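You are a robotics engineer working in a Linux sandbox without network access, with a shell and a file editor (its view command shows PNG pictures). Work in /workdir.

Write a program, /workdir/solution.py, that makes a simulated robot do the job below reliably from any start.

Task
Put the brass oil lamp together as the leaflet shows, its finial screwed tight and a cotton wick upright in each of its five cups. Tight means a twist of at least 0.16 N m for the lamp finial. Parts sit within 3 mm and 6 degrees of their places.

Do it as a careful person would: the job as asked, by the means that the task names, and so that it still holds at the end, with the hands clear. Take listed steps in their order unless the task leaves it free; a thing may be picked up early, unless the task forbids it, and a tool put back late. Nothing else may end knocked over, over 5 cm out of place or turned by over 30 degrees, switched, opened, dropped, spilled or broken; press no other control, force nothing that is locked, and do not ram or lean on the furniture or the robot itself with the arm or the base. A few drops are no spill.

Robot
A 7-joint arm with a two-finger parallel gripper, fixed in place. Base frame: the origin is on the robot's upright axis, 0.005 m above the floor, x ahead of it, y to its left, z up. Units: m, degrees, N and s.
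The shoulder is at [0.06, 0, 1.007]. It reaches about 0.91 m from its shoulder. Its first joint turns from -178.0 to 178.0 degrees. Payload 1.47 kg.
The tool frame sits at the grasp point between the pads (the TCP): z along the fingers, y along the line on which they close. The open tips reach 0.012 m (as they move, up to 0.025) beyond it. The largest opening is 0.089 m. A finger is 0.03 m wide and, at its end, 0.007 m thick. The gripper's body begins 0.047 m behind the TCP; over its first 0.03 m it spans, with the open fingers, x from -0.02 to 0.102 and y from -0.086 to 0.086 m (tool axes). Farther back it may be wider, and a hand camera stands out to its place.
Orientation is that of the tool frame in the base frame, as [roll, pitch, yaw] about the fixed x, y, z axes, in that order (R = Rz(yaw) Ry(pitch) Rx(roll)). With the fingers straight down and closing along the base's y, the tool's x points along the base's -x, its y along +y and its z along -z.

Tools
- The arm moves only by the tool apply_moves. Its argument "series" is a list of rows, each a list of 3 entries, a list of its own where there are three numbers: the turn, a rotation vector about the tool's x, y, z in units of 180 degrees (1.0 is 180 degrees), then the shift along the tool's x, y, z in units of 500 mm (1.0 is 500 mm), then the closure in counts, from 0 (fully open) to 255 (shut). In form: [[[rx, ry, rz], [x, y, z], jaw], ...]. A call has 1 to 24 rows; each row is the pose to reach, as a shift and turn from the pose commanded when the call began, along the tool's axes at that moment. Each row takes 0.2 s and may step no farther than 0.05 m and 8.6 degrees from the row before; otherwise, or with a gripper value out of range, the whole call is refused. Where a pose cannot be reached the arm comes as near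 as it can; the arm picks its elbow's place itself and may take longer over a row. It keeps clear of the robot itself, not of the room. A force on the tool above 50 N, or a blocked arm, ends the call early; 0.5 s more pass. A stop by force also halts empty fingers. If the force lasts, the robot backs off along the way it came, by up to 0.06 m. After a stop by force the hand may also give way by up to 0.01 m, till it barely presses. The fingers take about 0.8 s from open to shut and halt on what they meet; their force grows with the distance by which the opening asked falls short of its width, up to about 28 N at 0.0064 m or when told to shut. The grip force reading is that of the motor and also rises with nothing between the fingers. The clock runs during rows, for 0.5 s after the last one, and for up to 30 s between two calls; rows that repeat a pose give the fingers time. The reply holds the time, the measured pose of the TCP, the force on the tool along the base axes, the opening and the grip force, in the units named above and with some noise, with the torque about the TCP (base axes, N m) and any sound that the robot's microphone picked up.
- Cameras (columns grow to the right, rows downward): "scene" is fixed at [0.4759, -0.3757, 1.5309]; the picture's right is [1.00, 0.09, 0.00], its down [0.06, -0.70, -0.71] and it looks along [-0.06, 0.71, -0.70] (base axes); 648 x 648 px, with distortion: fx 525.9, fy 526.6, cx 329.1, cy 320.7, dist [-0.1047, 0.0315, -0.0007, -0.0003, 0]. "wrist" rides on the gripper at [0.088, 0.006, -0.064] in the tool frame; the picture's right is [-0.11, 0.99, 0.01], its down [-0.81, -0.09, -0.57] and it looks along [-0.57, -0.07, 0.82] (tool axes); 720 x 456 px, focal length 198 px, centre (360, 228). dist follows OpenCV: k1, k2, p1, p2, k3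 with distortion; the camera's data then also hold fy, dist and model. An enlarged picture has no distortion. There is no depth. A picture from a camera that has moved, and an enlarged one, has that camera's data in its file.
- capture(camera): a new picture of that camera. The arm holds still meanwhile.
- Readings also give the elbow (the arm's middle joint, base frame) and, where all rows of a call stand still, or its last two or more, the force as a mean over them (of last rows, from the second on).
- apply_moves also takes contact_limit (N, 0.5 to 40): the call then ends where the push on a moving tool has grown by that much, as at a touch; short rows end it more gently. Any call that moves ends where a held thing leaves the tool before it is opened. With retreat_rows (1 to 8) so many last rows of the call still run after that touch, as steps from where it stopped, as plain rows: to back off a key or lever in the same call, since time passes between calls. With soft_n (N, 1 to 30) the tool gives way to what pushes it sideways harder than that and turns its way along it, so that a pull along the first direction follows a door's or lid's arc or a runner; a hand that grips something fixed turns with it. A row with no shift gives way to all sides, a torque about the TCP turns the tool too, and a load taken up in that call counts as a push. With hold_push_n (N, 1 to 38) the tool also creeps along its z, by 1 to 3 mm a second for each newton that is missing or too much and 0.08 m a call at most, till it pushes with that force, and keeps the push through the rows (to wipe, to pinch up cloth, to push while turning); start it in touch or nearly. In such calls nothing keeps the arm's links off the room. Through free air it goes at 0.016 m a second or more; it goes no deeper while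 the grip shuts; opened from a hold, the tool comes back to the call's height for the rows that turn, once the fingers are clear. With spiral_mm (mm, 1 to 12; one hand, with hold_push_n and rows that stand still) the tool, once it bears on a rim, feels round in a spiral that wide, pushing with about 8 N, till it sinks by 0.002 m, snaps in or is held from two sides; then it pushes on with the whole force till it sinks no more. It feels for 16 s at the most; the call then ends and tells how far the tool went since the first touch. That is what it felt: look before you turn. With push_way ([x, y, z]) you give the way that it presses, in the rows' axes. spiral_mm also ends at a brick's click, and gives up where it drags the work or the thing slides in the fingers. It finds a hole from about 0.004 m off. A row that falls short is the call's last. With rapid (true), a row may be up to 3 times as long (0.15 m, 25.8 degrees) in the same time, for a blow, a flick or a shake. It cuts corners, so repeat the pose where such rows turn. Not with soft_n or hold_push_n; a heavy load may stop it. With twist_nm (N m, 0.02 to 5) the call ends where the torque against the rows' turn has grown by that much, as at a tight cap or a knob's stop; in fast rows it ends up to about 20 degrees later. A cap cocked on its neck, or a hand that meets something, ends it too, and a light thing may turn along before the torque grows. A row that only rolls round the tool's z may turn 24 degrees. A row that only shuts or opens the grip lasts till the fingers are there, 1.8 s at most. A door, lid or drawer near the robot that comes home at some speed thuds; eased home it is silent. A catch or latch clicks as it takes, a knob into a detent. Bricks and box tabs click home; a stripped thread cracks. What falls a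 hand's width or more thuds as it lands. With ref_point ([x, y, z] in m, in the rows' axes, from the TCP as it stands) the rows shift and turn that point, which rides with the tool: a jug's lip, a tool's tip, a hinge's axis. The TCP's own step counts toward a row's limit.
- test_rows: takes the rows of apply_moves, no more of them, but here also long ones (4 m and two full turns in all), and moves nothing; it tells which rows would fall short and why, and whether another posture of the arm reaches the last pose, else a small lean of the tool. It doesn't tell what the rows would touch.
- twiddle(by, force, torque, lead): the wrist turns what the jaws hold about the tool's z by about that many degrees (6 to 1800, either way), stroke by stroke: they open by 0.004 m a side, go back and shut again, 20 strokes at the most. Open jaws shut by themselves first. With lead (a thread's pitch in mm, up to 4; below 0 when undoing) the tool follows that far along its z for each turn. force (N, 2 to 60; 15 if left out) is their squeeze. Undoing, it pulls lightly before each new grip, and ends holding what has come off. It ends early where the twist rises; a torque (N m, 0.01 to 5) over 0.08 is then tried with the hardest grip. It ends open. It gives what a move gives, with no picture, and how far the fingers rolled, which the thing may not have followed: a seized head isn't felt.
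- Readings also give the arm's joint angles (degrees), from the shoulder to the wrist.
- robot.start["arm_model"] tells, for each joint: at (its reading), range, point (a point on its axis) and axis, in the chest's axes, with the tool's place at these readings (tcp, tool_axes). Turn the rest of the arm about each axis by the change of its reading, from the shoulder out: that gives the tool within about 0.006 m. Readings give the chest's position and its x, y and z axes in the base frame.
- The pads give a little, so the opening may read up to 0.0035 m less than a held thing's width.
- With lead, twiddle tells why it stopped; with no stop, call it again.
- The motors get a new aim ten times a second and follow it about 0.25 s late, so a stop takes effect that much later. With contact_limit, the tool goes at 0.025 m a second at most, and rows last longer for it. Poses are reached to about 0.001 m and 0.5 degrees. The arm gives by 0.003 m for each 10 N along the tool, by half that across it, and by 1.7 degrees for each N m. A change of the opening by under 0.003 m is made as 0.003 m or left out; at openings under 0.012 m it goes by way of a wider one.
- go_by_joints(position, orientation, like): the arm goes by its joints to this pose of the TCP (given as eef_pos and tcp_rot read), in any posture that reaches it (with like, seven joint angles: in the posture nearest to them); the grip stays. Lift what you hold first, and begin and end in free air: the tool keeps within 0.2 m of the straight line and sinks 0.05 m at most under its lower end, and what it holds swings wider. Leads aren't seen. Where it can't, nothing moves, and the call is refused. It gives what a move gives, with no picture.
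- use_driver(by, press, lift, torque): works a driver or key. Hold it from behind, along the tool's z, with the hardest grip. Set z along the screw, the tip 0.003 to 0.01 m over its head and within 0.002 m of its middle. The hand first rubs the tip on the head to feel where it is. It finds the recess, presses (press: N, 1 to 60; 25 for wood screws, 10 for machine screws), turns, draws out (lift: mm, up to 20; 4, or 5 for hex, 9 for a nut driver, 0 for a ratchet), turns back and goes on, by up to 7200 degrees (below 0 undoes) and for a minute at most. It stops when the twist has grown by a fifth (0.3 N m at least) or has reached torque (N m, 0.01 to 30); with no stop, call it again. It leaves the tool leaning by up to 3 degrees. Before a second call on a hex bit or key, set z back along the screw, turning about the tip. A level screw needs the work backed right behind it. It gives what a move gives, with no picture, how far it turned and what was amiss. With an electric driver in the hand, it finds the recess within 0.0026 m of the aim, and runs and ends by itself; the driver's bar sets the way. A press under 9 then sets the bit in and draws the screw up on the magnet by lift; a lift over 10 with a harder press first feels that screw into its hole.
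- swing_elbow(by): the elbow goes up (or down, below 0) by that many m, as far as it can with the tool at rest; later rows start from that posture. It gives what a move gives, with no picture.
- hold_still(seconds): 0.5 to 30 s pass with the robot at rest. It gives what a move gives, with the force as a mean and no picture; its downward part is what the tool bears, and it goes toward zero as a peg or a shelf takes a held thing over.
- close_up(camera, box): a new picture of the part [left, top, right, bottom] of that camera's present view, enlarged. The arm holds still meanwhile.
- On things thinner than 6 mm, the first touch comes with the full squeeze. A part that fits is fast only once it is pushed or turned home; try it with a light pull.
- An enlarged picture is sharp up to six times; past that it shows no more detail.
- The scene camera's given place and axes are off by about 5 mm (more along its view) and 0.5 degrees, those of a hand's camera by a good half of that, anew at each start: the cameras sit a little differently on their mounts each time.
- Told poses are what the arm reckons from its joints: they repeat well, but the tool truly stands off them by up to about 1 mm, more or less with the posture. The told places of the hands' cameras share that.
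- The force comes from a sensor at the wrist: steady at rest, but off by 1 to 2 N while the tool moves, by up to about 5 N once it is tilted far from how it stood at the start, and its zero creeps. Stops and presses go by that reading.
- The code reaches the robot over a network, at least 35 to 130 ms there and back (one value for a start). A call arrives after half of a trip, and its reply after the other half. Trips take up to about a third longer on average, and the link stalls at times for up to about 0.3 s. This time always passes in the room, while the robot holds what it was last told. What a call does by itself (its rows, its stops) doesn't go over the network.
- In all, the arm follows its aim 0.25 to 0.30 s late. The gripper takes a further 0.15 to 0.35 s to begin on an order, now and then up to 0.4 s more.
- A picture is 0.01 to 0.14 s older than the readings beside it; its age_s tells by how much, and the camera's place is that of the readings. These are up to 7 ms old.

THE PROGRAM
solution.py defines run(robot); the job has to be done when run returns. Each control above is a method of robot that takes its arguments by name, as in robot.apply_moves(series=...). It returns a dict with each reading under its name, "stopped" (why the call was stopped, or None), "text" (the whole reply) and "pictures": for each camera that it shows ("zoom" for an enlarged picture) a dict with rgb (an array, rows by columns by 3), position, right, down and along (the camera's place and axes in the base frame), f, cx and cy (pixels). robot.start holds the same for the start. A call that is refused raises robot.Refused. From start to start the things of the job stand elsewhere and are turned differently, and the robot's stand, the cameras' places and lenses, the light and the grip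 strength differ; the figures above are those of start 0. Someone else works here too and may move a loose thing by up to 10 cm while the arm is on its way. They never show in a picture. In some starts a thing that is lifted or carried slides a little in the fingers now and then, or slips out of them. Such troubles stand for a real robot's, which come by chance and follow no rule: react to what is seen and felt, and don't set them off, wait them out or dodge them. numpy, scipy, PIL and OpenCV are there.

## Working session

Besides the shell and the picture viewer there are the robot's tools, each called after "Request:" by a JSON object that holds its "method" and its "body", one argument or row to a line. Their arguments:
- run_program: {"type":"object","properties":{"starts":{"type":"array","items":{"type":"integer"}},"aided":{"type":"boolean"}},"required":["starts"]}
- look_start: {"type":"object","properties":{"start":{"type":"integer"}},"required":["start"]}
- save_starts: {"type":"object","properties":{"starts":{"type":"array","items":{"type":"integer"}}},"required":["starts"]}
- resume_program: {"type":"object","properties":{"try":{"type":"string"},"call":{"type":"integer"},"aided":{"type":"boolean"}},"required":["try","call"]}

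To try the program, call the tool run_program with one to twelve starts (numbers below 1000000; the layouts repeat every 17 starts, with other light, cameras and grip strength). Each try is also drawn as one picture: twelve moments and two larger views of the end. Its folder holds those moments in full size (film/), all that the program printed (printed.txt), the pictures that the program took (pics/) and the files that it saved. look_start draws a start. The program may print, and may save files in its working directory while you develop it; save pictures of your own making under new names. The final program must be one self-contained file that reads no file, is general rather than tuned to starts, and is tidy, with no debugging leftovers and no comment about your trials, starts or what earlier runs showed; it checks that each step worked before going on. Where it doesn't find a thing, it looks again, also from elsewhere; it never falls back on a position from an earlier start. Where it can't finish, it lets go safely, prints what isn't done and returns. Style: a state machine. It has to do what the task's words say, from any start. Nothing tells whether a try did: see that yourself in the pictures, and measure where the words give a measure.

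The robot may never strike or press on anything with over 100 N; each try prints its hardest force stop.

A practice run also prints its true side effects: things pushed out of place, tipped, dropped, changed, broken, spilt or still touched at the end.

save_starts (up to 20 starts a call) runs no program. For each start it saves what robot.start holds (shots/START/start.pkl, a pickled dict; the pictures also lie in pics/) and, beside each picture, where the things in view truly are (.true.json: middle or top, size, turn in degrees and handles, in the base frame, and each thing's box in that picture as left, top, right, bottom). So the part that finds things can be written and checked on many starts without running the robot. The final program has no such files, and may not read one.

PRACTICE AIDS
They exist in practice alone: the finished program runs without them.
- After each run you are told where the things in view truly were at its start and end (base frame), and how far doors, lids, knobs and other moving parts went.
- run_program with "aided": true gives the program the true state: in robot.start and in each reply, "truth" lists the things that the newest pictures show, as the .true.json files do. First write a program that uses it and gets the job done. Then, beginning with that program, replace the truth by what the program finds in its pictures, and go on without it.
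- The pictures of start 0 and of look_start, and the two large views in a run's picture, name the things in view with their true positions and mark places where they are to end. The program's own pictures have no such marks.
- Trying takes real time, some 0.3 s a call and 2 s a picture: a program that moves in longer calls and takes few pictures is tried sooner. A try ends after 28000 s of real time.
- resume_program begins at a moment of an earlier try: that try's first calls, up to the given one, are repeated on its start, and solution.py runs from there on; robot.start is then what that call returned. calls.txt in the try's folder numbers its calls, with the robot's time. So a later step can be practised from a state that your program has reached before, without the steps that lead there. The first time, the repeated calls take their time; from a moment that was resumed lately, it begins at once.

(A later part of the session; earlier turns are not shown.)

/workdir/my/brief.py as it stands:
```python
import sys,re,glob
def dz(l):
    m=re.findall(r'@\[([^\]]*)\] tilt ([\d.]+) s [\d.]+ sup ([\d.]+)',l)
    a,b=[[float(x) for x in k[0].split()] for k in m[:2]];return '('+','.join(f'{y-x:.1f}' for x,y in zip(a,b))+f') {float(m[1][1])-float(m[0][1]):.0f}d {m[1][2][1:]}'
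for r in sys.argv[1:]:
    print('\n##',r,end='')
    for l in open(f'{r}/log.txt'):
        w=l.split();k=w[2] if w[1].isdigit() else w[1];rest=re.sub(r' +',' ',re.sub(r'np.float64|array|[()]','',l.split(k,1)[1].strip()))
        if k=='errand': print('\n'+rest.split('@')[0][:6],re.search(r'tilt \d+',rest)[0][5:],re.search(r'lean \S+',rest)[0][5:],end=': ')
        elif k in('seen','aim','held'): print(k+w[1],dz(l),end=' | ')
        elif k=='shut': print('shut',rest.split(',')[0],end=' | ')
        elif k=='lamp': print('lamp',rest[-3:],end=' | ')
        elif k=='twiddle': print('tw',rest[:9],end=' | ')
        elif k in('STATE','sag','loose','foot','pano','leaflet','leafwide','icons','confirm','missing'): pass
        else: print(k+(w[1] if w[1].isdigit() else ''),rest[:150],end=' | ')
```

```bash
cd /workdir && cat src/j_skills.py src/k_job.py my/trace.py
```

```text
# ---------------------------------------------------------------- the hand's work

THREAD_PITCH = 1.25            # mm, that of an M8 rod
TIGHTENING_TWIST = 0.25        # N m


class Fitter:
    """Takes things and puts them where they belong."""

    def __init__(self, mover, table):
        self.mover, self.arm, self.planner, self.table = mover, mover.arm, mover.planner, table

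    def close_look(self, thing):
        self.arm.rest()
        return self.arm.photograph(thing.middle, thing.extent + 15 * MM)

    def take(self, errand):
        """Checks from close by that the thing is still there, grips it and lifts it."""
        arm, grip, site = self.arm, errand.grip, errand.take
        porch = self.mover.go_over(site)
        arm.set_opening(grip.wide)
        arm.move(porch)
        view = self.close_look(site.thing)
        standing = np.sin(site.thing.tilt) < DEG
        seen = fit(site.thing, [view], 5 * MM, shift=(0.01, 0.01, MM), tilt=0 if standing else (0.05, 0.05, 0.3),
                   hidden_by=[other for other in self.table.loose if other is not errand.thing], in_sight=0.3)
        TRACE("seen", [site.thing, seen], [view])
        if seen.support < max(FAINT, 0.5 * site.thing.support):
            self.table.phantoms.append(errand.thing)
            raise Setback(f"the {seen.shape.name} isn't where it was")
        spin = 0 if standing else np.angle(complex(*seen.axis[:2]) / complex(*site.thing.axis[:2])) * np.sin(seen.tilt)
        tool = site.tool.turned(turn(UP * spin), site.thing.middle).shifted(seen.middle - site.thing.middle)
        if not (arm.feel(tool.shifted(UP * 4 * MM), 4) and arm.feel(tool, 4, 0.008)):
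            TRACE("touch", ((arm.pose.p - tool.p) * 1000, arm.reading["contact_force"]))
            if arm.pose.p[2] > tool.p[2] + 2 * MM:
                raise Setback(f"something is in the way of the {seen.shape.name}")
            arm.move(arm.aim.shifted(UP * 0.7 * MM))
        arm.set_opening(0)
        TRACE("shut", (round(1000 * (arm.opening - grip.width), 1), arm.reading["grip_force"], arm.reading["contact_force"]))
        if abs(arm.opening - grip.width) > 3 * MM:
            arm.set_opening(grip.wide)
            raise Setback(f"the fingers missed the {seen.shape.name}")
        held = seen.at(arm.pose.inverse() @ seen.pose)     # the pads then square it and centre it
        squared = grip.held.axis if abs(grip.held.axis[1]) > 0.5 else held.axis * [1, 0, 1]
        arm.held = held.at(held.pose.turned(swing(held.axis, squared), held.middle).shifted(held.middle * [0, -1, 0]))
        self.table.loose.remove(errand.thing)
        arm.move(arm.aim.shifted(UP * 0.05), speed=0.08)

    def measure_held(self, views):
        """Finds how the thing sits in the fingers now; it may have slid or swivelled."""
        held, views = self.arm.held, [view.from_tool() for view in views]
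        guesses = [held]
        for _ in range(2):
            seen = likeliest(fit(guess, views, 3 * MM, shift=1.5 * MM, tilt=(DEG, 10 * DEG, DEG)) for guess in guesses)
            TRACE("held", [held, seen], views)
            if seen.support > 0.75 * held.support:
                break
            guesses = [held.at(held.pose.turned(turn([0, swivel, 0]), UP * 0.02).shifted(-slide * self.arm.pose.R[2]))
                       for swivel in np.arange(-30, 31, 15) * DEG for slide in np.arange(0, 13, 4) * MM]
        if seen.support > FAINT:
            self.arm.held = seen

    def vantages(self, above, target):
        """Two poses, one on each side of above, from which the camera sees the most of the lamp round target."""
        arm, cloud = self.arm, self.table.whole_lamp.cloud
        cloud = cloud[np.argsort(norm(cloud - target))[:150]]
        side = unit(above.R[:, 1] * LEVEL)
        for sign in (1, -1):
            tools = [above.shifted(sign * aside * side + back * np.cross(UP, side))
                     for aside in (0.04, 0.07, 0.1) for back in np.arange(-0.09, 0.1, 0.03)]
            shown = [replace(arm.lens, pose=tool @ arm.mount, tool=tool, opening=arm.opening, held=arm.held)
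                     .shows(cloud).mean() for tool in tools]
            joints, strain, _ = arm.model.postures(tools, arm.joints)
            away = norm(np.array([tool.p for tool in tools]) - above.p)
            yield tools[np.argmax(shown - 4 * away - 0.05 * strain - 0.2 * abs(joints - arm.joints).max(1))]

    def take_aim(self, site, target):
        """Goes over the lamp and measures it and the held thing in the same pictures. Returns the pose in
        which the thing stands upright on target."""
        arm, views = self.arm, []
        self.mover.go_over(site)
        above = arm.aim
        for tool in list(self.vantages(above, target)):
            arm.move(tool)
            arm.rest()
            views.append(arm.photograph([*ring(target - UP * 0.015, 0.025), *arm.pose.out(arm.held.cloud[::20])], 0.015))
        lamp = fit(self.table.whole_lamp, views, 3 * MM, tilt=0)
        TRACE("aim", [self.table.foot, lamp], views)
        if lamp.support < FAINT or norm(lamp.pose.p - self.table.foot.pose.p) > 6 * MM:
            raise Setback("the lamp isn't where it was")
        self.measure_held(views)
        arm.move(above)
        return self.aligned(site, target + lamp.pose.p - self.table.foot.pose.p)

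    def aligned(self, site, place):
        """The pose near the site's in which the held thing lies as it should there, with its base at place."""
        carried, across = site.tool @ self.arm.held.pose, site.tool.R[:, 1]
        swivel = turn_vector(swing(carried.R[:, 2], site.thing.axis)) @ across
        return site.tool.turned(turn(swivel * across), carried.p).shifted(place - carried.p)

    def lower(self, depth, force, speed, free):
        """Feels down by that depth and gives way to what rubs from the side; free is the force on the
        tool in free air. Returns how far short it stays."""
        arm = self.arm
        goal = arm.aim.shifted(-UP * depth)
        for _ in range(10):
            before = arm.pose.p[2]
            if arm.feel(goal, force, speed):
                return 0.0
            push = arm.rest() - free
            short = arm.pose.p[2] - goal.p[2]
            TRACE("stop", (round(depth * 1000, 1), round(short * 1000, 1), push))
            if short < 0.35 * min(depth, 0.01) or (norm(push[:2]) < 0.4 and before - arm.pose.p[2] < MM):
                break
            goal = goal.shifted(0.6 * MM * unit(push * LEVEL) * (norm(push[:2]) > 0.4))
            arm.move(goal.at_height(arm.pose.p[2] + 0.5 * MM))
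        return short

    def hover(self, tool, height):
        """Stops so high over a pose; returns the force on the tool there."""
        self.arm.move(tool.shifted(UP * (height + 0.02)))
        self.arm.move(tool.shifted(UP * height), speed=0.05)
        TRACE("sag", ((self.arm.pose.p - self.arm.aim.p) * 1000, turn_vector(self.arm.aim.R.T @ self.arm.pose.R) / DEG))
        return self.arm.rest()

    def let_go(self, grip):
        self.arm.held = None
        self.arm.set_opening(grip.loose)
        self.arm.move(self.arm.aim.shifted(UP * 0.04), speed=0.06)

    def thread(self, errand):
        """Slides the held part down the rod to its seat."""
        tip = self.table.foot.top
        tool = self.take_aim(errand.leave, tip)
        free = self.hover(tool, 4 * MM)
        seat = tool.p[2] - (tip[2] - errand.leave.thing.pose.p[2])
        for level, speed in ((tool.p[2] - 10 * MM, 0.008), (seat + 4 * MM, 0.025), (seat - 3 * MM, 0.006)):
            if self.lower(self.arm.aim.p[2] - level, 5, speed, free) > 7 * MM:
                self.arm.move(self.arm.aim.at_height(tool.p[2] + 0.01), speed=0.03)
                raise Setback(f"the {errand.thing.shape.name} doesn't go down the rod")
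        self.let_go(errand.grip)

    def perch(self, errand):
        """Sets the held finial on the rod's tip."""
        tool = self.take_aim(errand.leave, self.table.foot.top)
        self.lower(12 * MM, 4, 0.005, self.hover(tool, 4 * MM))
        TRACE("perch", (tool.p[2] - self.arm.pose.p[2]) * 1000)
        if tool.p[2] - self.arm.pose.p[2] < 1.5 * MM:
            raise Setback("the finial doesn't go onto the rod")
        self.let_go(errand.grip)

    def plant(self, errand):
        """Stands the held wick in its cup."""
        tool = self.take_aim(errand.leave, errand.leave.thing.pose.p)
        if self.lower(12 * MM, 3, 0.008, self.hover(tool, 12 * MM)) > 3 * MM:
            raise Setback("the wick doesn't go into its cup")
        self.let_go(errand.grip)

    def put_down(self, grip, site):
        """Lays the held thing on the table or a board."""
        self.arm.move(self.mover.go_over(site))
        self.measure_held([self.close_look(self.arm.held.at(self.arm.pose @ self.arm.held.pose))])
        tool = self.aligned(site, site.thing.pose.p)
        self.hover(tool, 0.04)
        if self.arm.feel(tool.shifted(UP * 4 * MM), 4):
            self.arm.feel(tool.shifted(-UP * 2 * MM), 3, 0.006)
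        self.let_go(grip)

    def stroke(self, site, shift):
        """Rolls a thing along under the shut fingertips."""
        arm = self.arm
        self.mover.go_over(site)
        arm.set_opening(0)
        self.hover(site.tool, 0.04)
        if not arm.feel(site.tool.shifted(UP * 5 * MM), 4) or arm.feel(site.tool.shifted(-UP * 6 * MM), 3, 0.005):
            raise Setback(f"the {site.thing.shape.name} isn't where it was")
        TRACE("stroke", ((arm.pose.p - site.tool.p) * 1000, shift * 1000, arm.rest()), [arm.wide_view()])
        arm.move(arm.aim.shifted(-UP * MM))
        TRACE("pressed", arm.rest())
        arm.feel(arm.aim.shifted(shift), 12, 0.015)
        TRACE("stroked", (arm.reading["stopped"], arm.rest()), [arm.wide_view()])
        arm.move(arm.aim.shifted(UP * 0.02), speed=0.02)

    def tighten(self, finial):
        """Screws the finial down from above; returns whether the twist rose to what was asked."""
        arm, views = self.arm, []
        width = 2 * finial.radius

        def over(finial, azimuth):
            return Pose(finial.pose.p + UP * (3 * MM + fingertip(width)),
                        tool_axes(arm.model.bearing(finial.middle) + azimuth, 0))

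        sides = np.radians([85, -85])
        side = sides[self.mover.go_to_easiest([over(finial, side) for side in sides], [0, 0.3])]
        arm.set_opening(width + 22 * MM)
        for azimuth in (side, 0):
            arm.move(over(finial, azimuth).shifted(UP * 0.04))
            views.append(self.close_look(finial))
        finial = fit(finial, views, tilt=3 * DEG)
        TRACE("finial", finial, views)
        if finial.support < FAINT or not arm.feel(over(finial, 0), 5):
            raise Setback("the finial isn't on the rod")
        for _ in range(5):
            reply = arm.call("twiddle", by=1800, force=15, torque=TIGHTENING_TWIST, lead=THREAD_PITCH)
            TRACE("twiddle", (reply["stopped"], reply["text"][:200], arm.pose.p * 1000))
            arm.aim = arm.pose
            if reply["stopped"]:
                break
        arm.set_opening(width + 22 * MM)
        return "torque asked" in (reply["stopped"] or "")


# ---------------------------------------------------------------- the job

MOST_ATTEMPTS = 12             # detours and setbacks for one part
DETOUR_COST = 5                # of putting a part down and taking it anew, in the planner's measure


class Job:
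    """The state machine. Each state is a method that returns the next state, or None at the end."""

    def __init__(self, robot):
        self.arm = Arm(robot)
        self.table = Table(Thing(FOOT, Pose(UP * ROUGH_TABLE_HEIGHT), 1.0), self.arm.model.shoulder)
        self.mover = Mover(self.arm, self.table)
        self.planner = self.mover.planner
        self.scout, self.fitter = Scout(self.mover, self.table), Fitter(self.mover, self.table)
        self.order = list(PARTS)   # as the leaflet has them, once it is read
        self.errand = None
        self.last_seen = None      # where a part was left or lost
        self.deliveries = 0        # of the part in the hand
        self.twist_reached = False
        self.attempts = Counter()

    @property
    def remaining(self):
        return self.order[len(self.table.mounted):]

    @property
    def finial_loose(self):
        below, top = ([None] + self.table.stack)[-2:]
        return top.shape is FINIAL and not (self.twist_reached and top.pose.p[2] < below.top[2] + 2 * MM)

    def run(self):
        state = self.get_bearings
        while state:
            TRACE("STATE", (state.__name__, self.arm.reading["time"]))
            try:
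                state = state()
            except (Setback, ValueError, cv2.error) as setback:
                print(f"Setback: {setback}.")
                TRACE("SETBACK", setback)
                state = self.once_more(self.recover)

    def once_more(self, state):
        self.attempts[len(self.remaining)] += 1
        return state if self.attempts[len(self.remaining)] < MOST_ATTEMPTS else self.finish

    def get_bearings(self):
        self.scout.measure_foot()
        self.order[:len(STEM)] = self.scout.read_leaflet()
        return self.search

    def search(self):
        shape, last_seen, self.last_seen = self.remaining[0], self.last_seen, None
        self.scout.search(shape, last_seen)
        if all(thing.shape is not shape for thing in self.table.loose):
            self.table.phantoms.clear()
            raise Setback(f"the {shape.name} isn't to be seen")
        return self.choose

    def choose(self):
        """Plans how to bring the next part to the lamp, or else to where it is easier to take.
        What is about to fall off a board is first put in a safer place."""
        TRACE("store", self)
        table, self.errand = self.table, None
        if self.finial_loose:
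            return self.tighten
        if not self.remaining:
            return self.finish
        things = sorted((thing for thing in table.loose if thing.shape is self.remaining[0]), key=lambda thing: -thing.tilt)
        if not things or self.last_seen is not None:
            return self.search
        rescues = (self.plan(thing, self.goals_aside) for thing in table.loose if table.teeters(thing))
        self.errand = first(rescues) or first(self.errand_for(thing) for thing in things)
        TRACE("errand", self.errand)
        return self.take if self.errand else self.work_free

    def errand_for(self, thing):
        direct = self.plan(thing, self.goals_on_lamp)
        surcharge = DETOUR_COST * (1 + self.attempts[len(self.remaining)] / 2)
        detour = None if direct and direct.cost < surcharge + 2 else self.plan(thing, self.goals_aside)
        return direct if not detour or (direct and direct.cost < detour.cost + surcharge) else detour

    def plan(self, thing, ends):
        return first(self.planner.plan(thing, goals, self.arm.joints, sill) for goals, sill in ends(thing))

    def goals_on_lamp(self, thing):
        """Where a thing may be let go, the best first, each with the height over its base that the pads must keep."""
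        table = self.table
        if thing.shape is WICK:
            empty = [cup for cup in table.cups if all(norm(other.pose.p - cup) > 0.02 for other in table.lamp)]
            for fall in (1.5 * MM, 3.5 * MM, 5 * MM):
                yield ([thing.at(Pose(cup + UP * fall)) for cup in empty],
                       (CUP_RIM - CUP_FLOOR) * table.scale - fall - 0.5 * MM)
        else:
            yield [thing.at(table.seat)], -0.02 if thing.shape is FINIAL else 0.0

    def goals_aside(self, thing):
        places = list(self.table.free_places(thing))
        for tilt in (0, thing.shape.lying * DEG) if places else ():
            yield [thing.resting(place, tilt, self.arm.model.bearing(place) + side * 100 * DEG)
                   for place in places for side in (1, -1)], 0.0

    def work_free(self):
        """Moves a part that can't be gripped away from what is next to it."""
        shape = self.remaining[0]
        stroke = first(self.planner.stroke(thing, self.arm.joints) for thing in self.table.loose if thing.shape is shape)
        if not stroke:
            raise Setback(f"the {shape.name} can't be gripped")
        self.fitter.stroke(*stroke)
        self.last_seen = self.arm.pose.p
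        return self.once_more(self.search)

    def take(self):
        self.fitter.take(self.errand)
        self.deliveries = 0
        to_lamp = norm((self.errand.leave.thing.middle - self.table.foot.middle) * LEVEL) < self.table.foot.radius
        return self.deliver if to_lamp else self.set_aside

    def deliver(self):
        self.deliveries += 1
        skills = {WICK: self.fitter.plant, FINIAL: self.fitter.perch}
        skills.get(self.errand.thing.shape, self.fitter.thread)(self.errand)
        return self.inspect

    def set_aside(self):
        self.fitter.put_down(self.errand.grip, self.errand.leave)
        self.last_seen = self.errand.leave.thing.middle
        return self.once_more(self.inspect)

    def tighten(self):
        self.twist_reached = self.fitter.tighten(self.table.stack[-1])
        return self.once_more(self.inspect)

    def inspect(self):
        self.scout.review_lamp(self.order)
        return self.choose

    def recover(self):
        """Backs off after a setback. A part in the hand gets a second try and then goes back where it was."""
        arm, errand, place = self.arm, self.errand, self.arm.pose.p
        if self.table.leaflet is None:
            return self.get_bearings
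        if errand:
            self.planner.shunned.append(min(errand.take.tool, errand.leave.tool, key=lambda tool: norm((tool.p - place)[:2])))
            if arm.held and arm.opening > errand.grip.width / 2:
                if self.deliveries == 1:
                    return self.deliver
                self.errand = replace(errand, leave=errand.take)
                return self.set_aside
            arm.held, self.errand = None, None
            arm.set_opening(max(arm.opening, errand.grip.loose))
        self.last_seen = place
        return self.inspect

    def finish(self):
        try:
            if self.arm.held:
                self.fitter.put_down(self.errand.grip, self.errand.take)
            self.mover.rise()
            self.mover.relax(self.arm.joints[0])
        except Setback as setback:
            print(f"While withdrawing: {setback}.")
        undone = [f"the {shape.name} isn't in its place" for shape in self.remaining]
        undone += ["the finial isn't tight"] * self.finial_loose
        print("Not done: " + "; ".join(undone) + "." if undone else "The lamp is put together.")


def run(robot):
    Job(robot).run()
import pickle,time
LOG=open('log.txt','w');NP=[0];T0=time.time()
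np.set_printoptions(precision=2,suppress=True,linewidth=200)
def log(*a): print(*[round(float(x),3) if isinstance(x,(float,np.floating)) else x for x in a],file=LOG,flush=True)
def pk(t):
    if isinstance(t,Thing): return ('T',t.shape.name,t.pose.p,t.pose.R,t.scale,t.support)
    if isinstance(t,Slab): return ('S',t.pose.p,t.pose.R,t.half,t.ruling,t.pale,t.support)
    if isinstance(t,View): return dict(png=cv2.imencode('.png',t.rgb)[1],pose=(t.pose.p,t.pose.R),focal=t.focal,centre=t.centre,tool=(t.tool.p,t.tool.R),opening=t.opening,held=pk(t.held),valid=None if t.valid is None else cv2.imencode('.png',t.valid)[1])
    if isinstance(t,list): return [pk(x) for x in t]
    return t
def desc(t):
    if isinstance(t,Thing): return f'{t.shape.name}@{(t.middle*1000).round(1)} tilt {t.tilt/DEG:.1f} s {t.scale:.3f} sup {t.support:.2f}'
    if isinstance(t,Slab): return f'slab@{(t.middle*1000).round(1)} {(t.half*1000).round(1)} sup {t.support:.2f}'
    if isinstance(t,list): return ' | '.join(str(desc(x)) for x in t)
    return t
def TRACE(tag,what=None,views=()):
    if not isinstance(tag,str): return
    if tag=='store': return store(what.table,what.arm,f'state{len(what.table.mounted)}.pkl')
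    if tag=='errand' and what is None: return
    if tag=='errand':
        e=what;a=e.grip.held.axis;what=f'{desc(e.thing)} lean {np.degrees(np.arctan2(a[0],-a[2])):.0f} at {e.grip.held.pose.p*1000} w {e.grip.width*1000:.1f} cost {e.grip.cost:.1f} {e.take.cost:.1f} {e.leave.cost:.1f} to {e.leave.thing.pose.p*1000} {np.degrees(e.take.joints).round()} {np.degrees(e.leave.joints).round()}'
    if tag=='SETBACK' and not isinstance(what,Setback):
        import traceback;traceback.print_exc()
    if tag=='STATE':
        import resource;what=(*what,resource.getrusage(resource.RUSAGE_SELF).ru_maxrss//1024)
    if tag=='icons': what=np.diag(what)*1000
    if views:
        NP[0]+=1;pickle.dump(dict(tag=tag,what=pk(what),views=pk(list(views))),open(f'd{NP[0]:03d}_{tag}.pkl','wb'))
    log(f'[{time.time()-T0:.0f}s]',NP[0] if views else '',tag,desc(what[-1] if tag=='lamp' else what))
def store(T,arm,name='state.pkl'):
    pickle.dump(dict(err=(arm.mount_error.p,arm.mount_error.R),foot=pk(T.foot),loose=pk(T.loose),mounted=pk(T.mounted),boards=pk(T.boards),leaflet=pk(T.leaflet),truth=arm.robot.start.get('truth')),open(name,'wb'))
```

```bash
cd /workdir && ls runs/032_start55 | head -30; grep -n -B8 -A3 "slipped" runs/032_start55/log.txt | cut -c1-260; cat runs/032_start55/printed.txt | head -30
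```

```text
calls.txt
d001_foot.pkl
d002_foot.pkl
d003_foot.pkl
d004_foot.pkl
d005_foot.pkl
d006_leafwide.pkl
d007_leaflet.pkl
d008_pano.pkl
d009_pano.pkl
d010_seen.pkl
d011_held.pkl
d012_lamp.pkl
d013_pano.pkl
d014_pano.pkl
d015_pano.pkl
d016_seen.pkl
d017_aim.pkl
d018_held.pkl
d019_lamp.pkl
d020_seen.pkl
d021_aim.pkl
d022_held.pkl
d023_lamp.pkl
d024_seen.pkl
d025_aim.pkl
d026_held.pkl
d027_lamp.pkl
d028_pano.pkl
d029_pano.pkl
62-[450s]  STATE ('choose', 282.5, 293)
63-[454s]  errand vase@[401.2 363.9 773.3] tilt 0.0 s 0.944 sup 0.84 lean -50 at [47.42  0.   51.18] w 21.7 cost 1.6 0.5 1.2 to [458.62   5.85 810.36] [ 27.  27.   0.  71.  39. 113.  54.] [-24.   2.  -0. 104.  39. 105.  50.]
64-[454s]  STATE ('take', 282.5, 293)
65-[461s] 24 seen vase@[401.2 363.9 773.3] tilt 0.0 s 0.944 sup 0.84 | vase@[400.5 364.1 773.9] tilt 0.0 s 0.944 sup 0.81
66-[465s]  shut (np.float64(-0.1), 27.9, [0.9, -0.4, 0.4])
67-[467s]  STATE ('deliver', 300.8, 293)
68-[480s] 25 aim foot@[458.6   5.8 842.9] tilt 0.0 s 0.944 sup 0.78 | lamp@[458.1   6.8 840.9] tilt 0.0 s 0.944 sup 0.62
69-[480s] 26 held vase@[28.1  0.  34.7] tilt 130.0 s 0.944 sup 0.81 | vase@[31.6  0.2 37.5] tilt 130.9 s 0.944 sup 0.79
70:[483s]  SETBACK a part slipped out of the fingers
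71-[483s]  STATE ('recover', 313.3, 293)
72-[484s]  STATE ('inspect', 314.7, 293)
73-[493s] 27 lamp foot@[458.8   5.8 842.9] tilt 0.0 s 0.944 sup 0.66
--
94-[640s] 34 lamp foot@[458.9   6.1 842.9] tilt 0.0 s 0.944 sup 0.67
95-[640s]  confirm ('narr', 0.8, array([-0.2,  0.3, -0.3]), 0)
96-[640s]  confirm 0.06
97-[640s]  STATE ('choose', 414.8, 293)
98-[641s]  errand neck@[390.8 422.1 761.5] tilt 0.0 s 0.944 sup 0.69 lean -50 at [16.84  0.   26.43] w 26.4 cost 1.1 0.5 1.1 to [458.89   6.06 876.41] [ 71.  38.   0.  59. -40. 114. -58.] [ 25.   7.   0. 103. -36. 105. -48.]
99-[641s]  STATE ('take', 414.8, 293)
100-[648s] 35 seen neck@[390.8 422.1 761.5] tilt 0.0 s 0.944 sup 0.69 | neck@[391.2 422.7 762.4] tilt 0.0 s 0.944 sup 0.83
101-[654s]  shut (np.float64(-0.5), 28.2, [-0.4, 0.1, -0.7])
102:[655s]  SETBACK a part slipped out of the fingers
103-[655s]  STATE ('recover', 432.8, 293)
104-[656s]  STATE ('inspect', 434.0, 293)
105-[668s] 36 lamp foot@[458.9   6.2 842.9] tilt 0.0 s 0.944 sup 0.73
--
109-[683s] 37 pano (array([0.39, 0.43, 0.74]), 0.22)
110-[684s]  loose finial@[ 463.2 -299.4  771.9] tilt 0.0 s 0.944 sup 0.58 | wick@[ 443.5 -110.2  761. ] tilt 0.0 s 0.944 sup 0.71 | oil dish@[ 475.4 -181.5  764.3] tilt 0.0 s 0.944 sup 0.70 | wick@[247.4 -91.4 742.8] tilt 90.0 s 0.944 sup 0.52 | wick@[ 371.7 -
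111-[684s]  missing 
112-[684s]  STATE ('choose', 451.2, 293)
113-[685s]  errand neck@[390.7 423.2 761.5] tilt 0.0 s 0.944 sup 0.68 lean -40 at [17.1   0.   27.17] w 26.4 cost 1.1 0.5 1.3 to [458.9    6.25 876.41] [ 37.  34.   0.  61.  31. 110.  54.] [ -7.  18.  -0.  83.  12. 118.  18.]
114-[685s]  STATE ('take', 451.2, 293)
115-[691s] 38 seen neck@[390.7 423.2 761.5] tilt 0.0 s 0.944 sup 0.68 | neck@[390.3 423.4 761.9] tilt 0.0 s 0.944 sup 0.90
116-[697s]  shut (np.float64(-0.8), 27.8, [0.6, -0.6, 0.7])
117:[698s]  SETBACK a part slipped out of the fingers
118-[698s]  STATE ('recover', 469.4, 293)
119-[699s]  STATE ('inspect', 470.9, 293)
120-[712s] 39 lamp foot@[458.9   6.1 842.9] tilt 0.0 s 0.944 sup 0.73
Setback: a part slipped out of the fingers.
Setback: a part slipped out of the fingers.
Setback: a part slipped out of the fingers.
The lamp is put together.
```

```bash
cd /workdir && for r in runs/03[12]_start* runs/02[68]_start*; do echo "## $r"; grep -n -i "left the tool" $r/calls.txt | cut -c1-220; done; head -5 runs/032_start55/calls.txt | cut -c1-300
```

```text
## runs/031_start11
## runs/031_start13
## runs/031_start3
## runs/031_start4
## runs/031_start5
## runs/031_start6
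## runs/032_start37
## runs/032_start42
## runs/032_start44
## runs/032_start46
## runs/032_start48
## runs/032_start49
## runs/032_start50
## runs/032_start55
## runs/026_start0
## runs/026_start3
## runs/026_start6
## runs/026_start7
## runs/028_start1
## runs/028_start11
## runs/028_start13
## runs/028_start2
## runs/028_start3
## runs/028_start4
## runs/028_start5
## runs/028_start9
1 0.1 s capture
2 1.8 s apply_moves
3 4.1 s go_by_joints
4 5.2 s hold_still
5 5.2 s close_up
```

```bash
cd /workdir && for r in runs/03[12]_start* runs/02[68]_start*; do n=$(grep -c "slipped" $r/log.txt); t=$(grep -c " shut " $r/log.txt); echo "## $r slips $n takes $t"; grep -B4 "slipped" $r/log.txt | grep -E "seen|held|STATE|slipped" | cut -c1-150; done
```

```text
## runs/031_start11 slips 0 takes 13
## runs/031_start13 slips 0 takes 12
## runs/031_start3 slips 0 takes 2
## runs/031_start4 slips 0 takes 14
## runs/031_start5 slips 2 takes 15
[206s]  STATE ('take', 134.7, 315)
[211s] 14 seen wide collar@[ 20.  623.2 762.5] tilt 0.0 s 1.012 sup 0.85 | wide collar@[ 19.6 623.3 762.7] tilt 0.0 s 1.012 sup 0.95
[218s]  STATE ('deliver', 151.4, 315)
[220s]  SETBACK a part slipped out of the fingers
[404s]  STATE ('take', 289.8, 315)
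[410s] 25 seen narrow collar@[  1.1 561.3 759.3] tilt 46.9 s 1.012 sup 0.93 | narrow collar@[  1.1 561.5 759.3] tilt 46.8 s 1.012 sup 0.94
[417s]  STATE ('deliver', 305.4, 315)
[418s]  SETBACK a part slipped out of the fingers
## runs/031_start6 slips 0 takes 12
## runs/032_start37 slips 0 takes 2
## runs/032_start42 slips 2 takes 16
[618s]  STATE ('take', 407.9, 312)
[626s] 30 seen oil dish@[599.9 221.5 767.8] tilt 0.0 s 0.940 sup 0.74 | oil dish@[599.8 222.  768.8] tilt 0.0 s 0.940 sup 0.68
[632s]  SETBACK a part slipped out of the fingers
[1283s]  STATE ('take', 841.4, 312)
[1290s] 51 seen wick@[461.2  18.4 752.5] tilt 0.0 s 0.940 sup 0.64 | wick@[461.2  18.4 752.4] tilt 0.0 s 0.940 sup 0.74
[1296s]  STATE ('deliver', 858.8, 312)
[1300s]  SETBACK a part slipped out of the fingers
## runs/032_start44 slips 1 takes 13
[222s]  STATE ('take', 127.6, 328)
[230s] 14 seen wide collar@[356.8 208.5 767.4] tilt 0.0 s 1.009 sup 0.83 | wide collar@[356.7 209.  767.5] tilt 0.0 s 1.009 sup 0.93
[238s]  SETBACK a part slipped out of the fingers
## runs/032_start46 slips 0 takes 13
## runs/032_start48 slips 0 takes 12
## runs/032_start49 slips 0 takes 12
## runs/032_start50 slips 0 takes 12
## runs/032_start55 slips 3 takes 16
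[467s]  STATE ('deliver', 300.8, 293)
[480s] 26 held vase@[28.1  0.  34.7] tilt 130.0 s 0.944 sup 0.81 | vase@[31.6  0.2 37.5] tilt 130.9 s 0.944 sup 0.79
[483s]  SETBACK a part slipped out of the fingers
[641s]  STATE ('take', 414.8, 293)
[648s] 35 seen neck@[390.8 422.1 761.5] tilt 0.0 s 0.944 sup 0.69 | neck@[391.2 422.7 762.4] tilt 0.0 s 0.944 sup 0.83
[655s]  SETBACK a part slipped out of the fingers
[685s]  STATE ('take', 451.2, 293)
[691s] 38 seen neck@[390.7 423.2 761.5] tilt 0.0 s 0.944 sup 0.68 | neck@[390.3 423.4 761.9] tilt 0.0 s 0.944 sup 0.90
[698s]  SETBACK a part slipped out of the fingers
## runs/026_start0 slips 0 takes 12
## runs/026_start3 slips 0 takes 2
## runs/026_start6 slips 0 takes 7
## runs/026_start7 slips 0 takes 13
## runs/028_start1 slips 0 takes 13
## runs/028_start11 slips 0 takes 0
## runs/028_start13 slips 0 takes 0
## runs/028_start2 slips 0 takes 14
## runs/028_start3 slips 0 takes 0
## runs/028_start4 slips 0 takes 6
## runs/028_start5 slips 0 takes 6
## runs/028_start9 slips 0 takes 14
```

```bash
cd /workdir && python3 my/brief.py runs/032_start42 runs/032_start44 runs/032_start46 | cut -c1-420
```

```text
## runs/032_start42
bell 0 -50: seen10 (-0.1,0.2,0.7) 0d .90 | shut -0.1 | aim11 (-0.4,0.2,-0.1) 0d .92 | held12 (-0.3,-0.3,-0.2) 0d .93 | stop 7.0, 3.5, [-0.36, -0.21, -0.31] | stop 7.0, 3.4, [-0.02, 0.43, -0.16] | stop 7.0, 3.4, [ 0.76, 0.11, -0.1 ] | stop 7.0, 3.5, [-0.31, -0.1 , 0.27] | lamp .74 | 
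wide c 0 -50: seen14 (-0.2,0.3,0.7) 0d .94 | shut -0.6 | aim15 (0.0,0.3,0.3) 0d .87 | held16 (-0.2,-0.3,-0.3) 0d .75 | stop 7.0, 5.8, [0.06, 0.1 , 1.63] | lamp .70 | 
vase 0 -50: seen18 (-0.1,0.4,0.9) 0d .88 | shut 0.5 | aim19 (-0.2,0.1,0.2) 0d .88 | held20 (0.4,0.0,0.8) -0d .84 | stop 7.0, 2.6, [ 0.12, -0.29, 0.03] | stop 7.0, 2.8, [ 0.2 , -0.05, 0.08] | lamp .71 | 
narrow 0 -50: seen22 (0.0,0.6,0.7) 0d .88 | shut -0.5 | aim23 (-0.5,0.8,0.7) 0d .90 | held24 (-0.3,-0.4,-0.3) 0d .81 | stop 7.0, 2.8, [-0.69, 0.12, 1.21] | stop 7.0, 2.8, [ 1.12, -1.15, 1.05] | stop 7.0, 2.8, [ 1.88, -1.42, 1.54] | stop 7.0, 2.7, [ 0.41, -2.02, 2.02] | stop 7.0, 2.8, [-0.46, -0.42, 1.22] | stop 7.0, 2.8, [-0.58, -0.32, 0.96] | stop 7.0, 2.8, [0.94, 1.59, 0.53] | stop 7.0, 2.9, [0.85, 1.69, 0.53] | st
neck 0 -40: seen26 (-0.5,0.6,0.7) 0d .92 | shut -0.8 | aim27 (-0.2,0.2,-0.5) 0d .70 | held28 (-0.3,-0.4,-0.2) -0d .80 | stop 7.0, 4.2, [-1.81, 0.96, 1.6 ] | stop 7.0, 4.2, [-1.51, 2.81, 1.29] | stop 7.0, 4.2, [-1.58, 2.76, 1.43] | stop 7.0, 4.4, [-0.39, -0.39, 0.97] | stop 7.0, 4.2, [0.4 , 0.37, 0.89] | stop 7.0, 4.2, [ 1.67, -0.44, 0.38] | stop 7.0, 4.0, [-0.29, 0.26, 0.83] | lamp .73 | 
oil di 0 0: seen30 (-0.1,0.5,1.0) 0d .68 | shut 0.1 | SETBACK a part slipped out of the fingers | lamp .78 | 
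oil di 0 0: seen33 (0.0,0.7,1.0) 0d .70 | shut -0.5 | aim34 (-0.2,0.1,-0.4) 0d .64 | held35 (-0.5,-0.5,-0.6) -0d .68 | stop 7.0, 4.0, [ 0.34, -0.09, -0.12] | stop 7.0, 3.7, [-2.25, 0.51, 1.09] | stop 7.0, 3.6, [-1.23, 1.84, 0.64] | stop 7.0, 3.9, [ 0.17, 0.94, -0.17] | stop 7.0, 4.2, [0.28, 0.04, 0.13] | lamp .61 | 
finial 90 -60: seen37 (-0.8,-2.9,0.2) 1d .58 | shut 0.5 | aim38 (0.0,1.0,0.4) 0d .70 | held39 (0.4,-0.7,-0.4) 0d .68 | stop 12.0, 2.8, [-0.01, 0. , 1.3 ] | perch 5.244 | lamp .67 | finial41 finial@[351.2 243.2 972.9] tilt 0.5 s 0.940 sup 0.74 | tw None, 'ti | tw None, 'ti | tw 'the twis | lamp .66 | 
wick 0 0: seen43 (-0.5,1.1,0.0) 0d .91 | shut -0.5 | aim44 (-0.2,0.2,18.3) 0d .64 | held45 (1.2,-0.3,1.5) -2d .81 | lamp .70 | 
wick 0 0: seen47 (-0.3,0.6,0.0) 0d .86 | shut -0.2 | aim48 (-0.3,0.3,18.3) 0d .67 | held49 (-0.4,-0.3,-0.5) 0d .76 | lamp .70 | 
wick 0 -10: seen51 (0.0,0.0,-0.1) 0d .74 | shut -0.5 | SETBACK a part slipped out of the fingers | lamp .70 | 
wick 0 0: seen56 (-0.4,0.6,0.0) 0d .90 | shut -0.2 | aim57 (-0.3,0.3,18.7) 0d .72 | held58 (-0.2,-0.3,-0.5) -0d .80 | lamp .69 | 
wick 0 0: seen60 (-0.7,1.3,0.0) 0d .78 | shut -0.2 | aim61 (-0.2,0.4,18.7) 0d .68 | held62 (-0.3,-0.3,-0.5) -1d .82 | lamp .68 | SETBACK the wick isn't to be seen | lamp .68 | 
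wick 109 70: seen75 (-3.9,2.4,-0.1) -0d .30 | shut -14.6 | SETBACK the fingers missed the wick | lamp .69 | 
wick 0 -10: seen84 (0.4,6.2,0.0) 0d .19 | SETBACK the wick isn't where it was | lamp .68 | refused [ 83., -18., 1., 115., 0., 82., -0.], [117., -38., 0., 134., 0., 74., -0.] | SETBACK go_by_joints was refused: it found no way there; nothing moved | lamp .69 | SETBACK the wick isn't to be seen | lamp .68 | SETBACK the wick isn't to be seen | lamp .68 | 
wick 10 -40: seen113 (-2.2,2.6,0.0) 0d .24 | shut -14.6 | SETBACK the fingers missed the wick | lamp .68 | SETBACK the wick isn't to be seen | lamp .68 | 
wick 0 -10: seen131 (-2.5,-3.8,0.1) 0d .28 | shut -14.6 | SETBACK the fingers missed the wick | lamp .68 | refused [ 83., -18., 2., 114., 0., 82., -1.], [118., -26., 0., 123., 0., 79., -0.] | SETBACK go_by_joints was refused: it found no way there; nothing moved | lamp .68 | SETBACK the wick isn't to be seen | lamp .68 | SETBACK the wick isn't to be seen | 
## runs/032_start44
bell 0 -50: seen10 (0.0,1.0,0.2) 0d .86 | shut -0.1 | aim11 (0.2,0.3,0.4) 0d .86 | held12 (-0.5,0.0,0.2) -0d .88 | stop 7.0, 2.6, [0.13, 0.21, 0.08] | stop 7.0, 2.4, [0.02, 0.07, 0.05] | lamp .74 | 
wide c 0 -50: seen14 (-0.1,0.5,0.1) 0d .93 | shut -0.8 | SETBACK a part slipped out of the fingers | lamp .76 | 
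wide c 0 -40: seen17 (0.0,0.4,-0.1) 0d .96 | shut -0.4 | aim18 (0.5,-0.2,0.5) 0d .85 | held19 (-0.5,-0.0,-0.3) 0d .77 | stop 7.0, 2.2, [-0.08, 0.67, 2.78] | lamp .70 | 
vase 0 -50: seen21 (0.8,0.1,0.2) 0d .91 | shut 0.0 | aim22 (-0.2,0.2,0.1) 0d .80 | held23 (-0.5,-0.0,0.6) 0d .88 | stop 7.0, 2.7, [ 0.25, 0.21, -0.46] | stop 7.0, 2.7, [ 0.27, 0.36, -0.48] | stop 7.0, 3.0, [ 0.26, 0.19, -0.27] | lamp .70 | 
narrow 0 -40: seen25 (0.3,0.7,0.3) 0d .94 | shut -0.3 | aim26 (0.9,0.8,0.5) 0d .86 | held27 (0.3,0.1,-0.1) -0d .74 | stop 7.0, 2.3, [-0.45, 0.12, 1. ] | lamp .70 | 
neck 0 -30: seen29 (0.2,0.4,0.2) 0d .93 | shut -1.0 | aim30 (0.6,0.3,0.6) 0d .77 | held31 (-0.1,0.2,0.0) 0d .79 | stop 7.0, 2.1, [0.05, 0.5 , 0.82] | lamp .73 | 
oil di 0 0: seen33 (0.1,0.5,0.7) 0d .68 | shut -0.2 | aim34 (0.0,-0.1,-1.1) 0d .55 | held35 (-0.3,0.2,-0.2) -0d .62 | stop 7.0, 4.5, [ 0.32, -0.17, -0.07] | stop 7.0, 4.3, [ 0.26, 0.08, -0.1 ] | lamp .61 | 
finial 90 50: seen37 (0.3,1.0,0.3) 1d .65 | shut 0.1 | aim38 (0.0,0.6,-0.1) 0d .74 | held39 (-0.3,0.2,0.4) -1d .79 | stop 12.0, 3.7, [0.35, 0.08, 1.02] | stop 12.0, 3.7, [0.51, 0.13, 0.78] | stop 12.0, 3.7, [-0.12, 0.15, 0.83] | perch 4.345 | lamp .65 | finial41 finial@[410.9 2.1 999. ] tilt 0.5 s 1.009 sup 0.71 | tw None, 'ti | tw None, 'ti | tw None, 'ti | tw 'the twis | lamp .64 | 
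wick 0 0: seen43 (-0.1,0.2,0.0) 0d .81 | shut -0.0 | aim44 (-0.2,-0.2,19.7) 0d .66 | held45 (-0.4,0.2,-0.4) -1d .83 | lamp .69 | 
wick 0 0: seen47 (0.0,0.4,0.0) 0d .88 | shut -0.7 | aim48 (-0.1,-0.1,19.6) 0d .64 | held49 (-0.3,0.3,-0.4) -1d .83 | stop 12.0, 3.2, [-0.35, -0.1 , 0.18] | SETBACK the wick doesn't go into its cup | aim50 (-0.1,-0.2,19.6) 0d .65 | held51 (0.9,-1.1,1.0) -5d .51 | held52 (-0.2,-0.9,3.5) 1d .54 | lamp .68 | 
wick 0 0: seen54 (0.3,-0.1,0.0) 0d .88 | shut -0.4 | aim55 (0.0,-0.2,19.9) 0d .68 | held56 (0.4,0.2,0.7) -2d .75 | lamp .68 | 
wick 0 0: seen58 (0.3,0.1,-0.1) 0d .84 | shut -0.7 | aim59 (-0.1,0.3,19.5) 0d .66 | held60 (-0.1,0.8,-0.1) -0d .71 | lamp .67 | 
wick 0 -40: seen62 (-0.1,0.1,0.0) 0d .79 | shut -0.4 | aim63 (-0.1,-0.3,19.5) 0d .50 | held64 (0.7,0.3,1.4) 0d .68 | lamp .67 | 
## runs/032_start46
bell 0 -50: seen10 (-0.5,1.8,-0.6) 0d .87 | shut -0.1 | aim11 (0.7,1.0,0.8) 0d .82 | held12 (-0.1,0.3,0.6) -0d .87 | lamp .58 | 
wide c 0 -50: seen14 (-1.2,2.2,-0.4) 0d .90 | shut -0.1 | aim15 (-0.1,2.4,0.8) 0d .79 | held16 (0.0,0.4,0.8) 0d .83 | stop 7.0, 1.8, [-0.4 , -0.22, 2.45] | lamp .56 | 
vase 0 -50: seen18 (-1.7,2.0,-0.4) 0d .90 | shut 0.0 | aim19 (0.6,2.4,0.8) 0d .75 | held20 (0.5,0.6,0.8) 0d .82 | stop 7.0, 1.9, [-0.58, 0.76, 0.22] | lamp .58 | 
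narrow 0 -40: seen22 (-2.2,0.6,-0.5) 0d .91 | shut -0.2 | aim23 (0.0,2.2,0.7) 0d .84 | held24 (0.0,0.3,1.4) -1d .71 | stop 7.0, 1.8, [-0.79, -0.49, 1.57] | lamp .58 | 
neck 0 -50: seen26 (-1.8,2.2,-0.3) 0d .92 | shut -0.3 | aim27 (-0.3,2.3,0.9) 0d .86 | held28 (0.0,0.5,0.9) 0d .78 | lamp .61 | 
oil di 0 0: seen30 (0.4,2.1,-0.1) 0d .63 | shut -0.3 | aim31 (-0.6,-0.3,-2.3) 0d .46 | held32 (0.3,0.4,0.8) 0d .60 | stop 7.0, 5.0, [0.34, 3.28, 1.26] | stop 7.0, 4.9, [0.3 , 4.39, 1.13] | stop 7.0, 4.9, [0.48, 4.64, 0.76] | stop 7.0, 5.0, [-0.05, 3.17, 1.31] | stop 7.0, 4.9, [-0.17, -0.19, 0.01] | lamp .51 | 
finial 90 50: seen34 (1.7,-1.6,-0.1) -0d .76 | shut 0.5 | aim35 (0.2,2.5,1.5) 0d .57 | held36 (0.8,0.4,1.0) 2d .73 | stop 12.0, 2.8, [-1.81, -1.48, 0.41] | perch 5.18 | lamp .55 | finial38 finial@[ 331.6 274.9 1003.8] tilt 0.4 s 1.038 sup 0.68 | tw None, 'ti | tw None, 'ti | tw 'the twis | lamp .53 | 
wick 6 0: seen40 (1.0,2.7,-0.1) 0d .68 | shut -0.6 | aim41 (-0.6,0.8,20.3) 0d .55 | held42 (0.4,0.0,0.6) -2d .49 | held43 (1.4,0.0,7.8) -32d .54 | stop 12.0, 10.0, [0.21, 0.19, 0.36] | stop 12.0, 10.5, [ 0.63, -0.15, 0.7 ] | stop 12.0, 10.5, [0.57, 0.17, 0.66] | stop 12.0, 9.8, [-0.15, 0.3 , 0.33] | stop 12.0, 10.2, [0.24, 0.01, 0.76] | SETBACK the wick doesn't go into its cup | aim44 (-0.6,0.8,20.2) 0d .56 | held45 
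wick 0 0: seen49 (0.8,1.2,-0.1) 0d .67 | shut -0.6 | aim50 (-0.5,0.1,19.7) 0d .62 | held51 (0.4,0.6,0.6) -0d .78 | lamp .57 | 
wick 0 0: seen53 (0.6,1.4,-0.1) 0d .86 | shut -0.9 | aim54 (-0.3,0.4,20.1) 0d .54 | held55 (0.7,0.3,0.7) -3d .83 | lamp .56 | 
wick 0 -30: seen57 (0.8,1.2,-0.1) 0d .85 | shut -0.6 | aim58 (0.0,1.7,21.2) 0d .44 | held59 (0.8,0.4,1.1) 2d .78 | lamp .56 | 
wick 0 0: seen61 (0.5,2.2,-0.1) 0d .89 | shut -0.6 | aim62 (-0.8,0.5,19.2) 0d .55 | held63 (0.7,0.4,0.6) -2d .76 | lamp .56 | 
wick 0 0: seen65 (0.4,1.4,-0.1) 0d .87 | shut -0.6 | aim66 (-0.7,0.6,20.0) 0d .59 | held67 (0.7,0.4,0.7) -1d .79 | lamp .55 | 
```

```bash
cd /workdir && ls runs/032_start55 | grep -v "^d0"; ls runs/032_start55/film; awk '$2>299 && $2<317' runs/032_start55/calls.txt; echo; awk '$2>852 && $2<868' runs/032_start42/calls.txt; grep -A3 "slipped" runs/032_start42/log.txt | cut -c1-200; echo; awk '$2>148 && $2<158' runs/031_start5/calls.txt;  grep -A2 "slipped" runs/031_start5/log.txt | cut -c1-200; awk '$2>302 && $2<311' runs/031_start5/calls.txt
```

```text
calls.txt
film
film.png
log.txt
pics
printed.txt
solution.py
state0.pkl
state1.pkl
state10.pkl
state11.pkl
state12.pkl
state2.pkl
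state3.pkl
state4.pkl
state5.pkl
state6.pkl
state7.pkl
state8.pkl
state9.pkl
00_0s.png
01_29s.png
02_82s.png
03_105s.png
04_171s.png
05_244s.png
06_339s.png
07_476s.png
08_658s.png
09_865s.png
10_1010s.png
11_1164s.png
290 299.1 s apply_moves
291 300.8 s apply_moves
292 302.8 s apply_moves
293 305.8 s apply_moves
294 307.0 s apply_moves
295 308.1 s hold_still
296 308.2 s close_up
297 309.6 s apply_moves
298 310.7 s hold_still
299 310.8 s close_up
300 312.3 s apply_moves
301 313.3 s apply_moves
302 314.7 s apply_moves
303 316.5 s go_by_joints

603 854.5 s apply_moves
604 855.8 s apply_moves
605 857.2 s apply_moves
606 858.8 s apply_moves
607 861.0 s apply_moves
608 862.9 s apply_moves
609 864.3 s apply_moves
610 866.1 s go_by_joints
611 867.2 s hold_still
612 867.3 s close_up
613 867.4 s close_up
614 867.4 s close_up
615 867.5 s close_up
[632s]  SETBACK a part slipped out of the fingers
[632s]  STATE ('recover', 426.7, 312)
[633s]  STATE ('inspect', 428.1, 312)
[644s] 31 lamp foot@[351.2 242.3 846. ] tilt 0.0 s 0.940 sup 0.78
--
[1300s]  SETBACK a part slipped out of the fingers
[1300s]  STATE ('recover', 862.9, 312)
[1301s]  STATE ('inspect', 864.3, 312)
[1312s] 52 lamp foot@[351.5 242.2 846. ] tilt 0.0 s 0.940 sup 0.70

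145 149.9 s apply_moves
146 151.4 s apply_moves
147 153.2 s apply_moves
148 154.9 s apply_moves
149 156.0 s apply_moves
[220s]  SETBACK a part slipped out of the fingers
[220s]  STATE ('recover', 153.2, 315)
[221s]  STATE ('inspect', 154.9, 315)
--
[418s]  SETBACK a part slipped out of the fingers
[418s]  STATE ('recover', 306.8, 315)
[419s]  STATE ('inspect', 308.4, 315)
272 302.7 s apply_moves
273 303.9 s apply_moves
274 305.4 s apply_moves
275 306.8 s apply_moves
276 308.4 s apply_moves
277 309.8 s apply_moves
```

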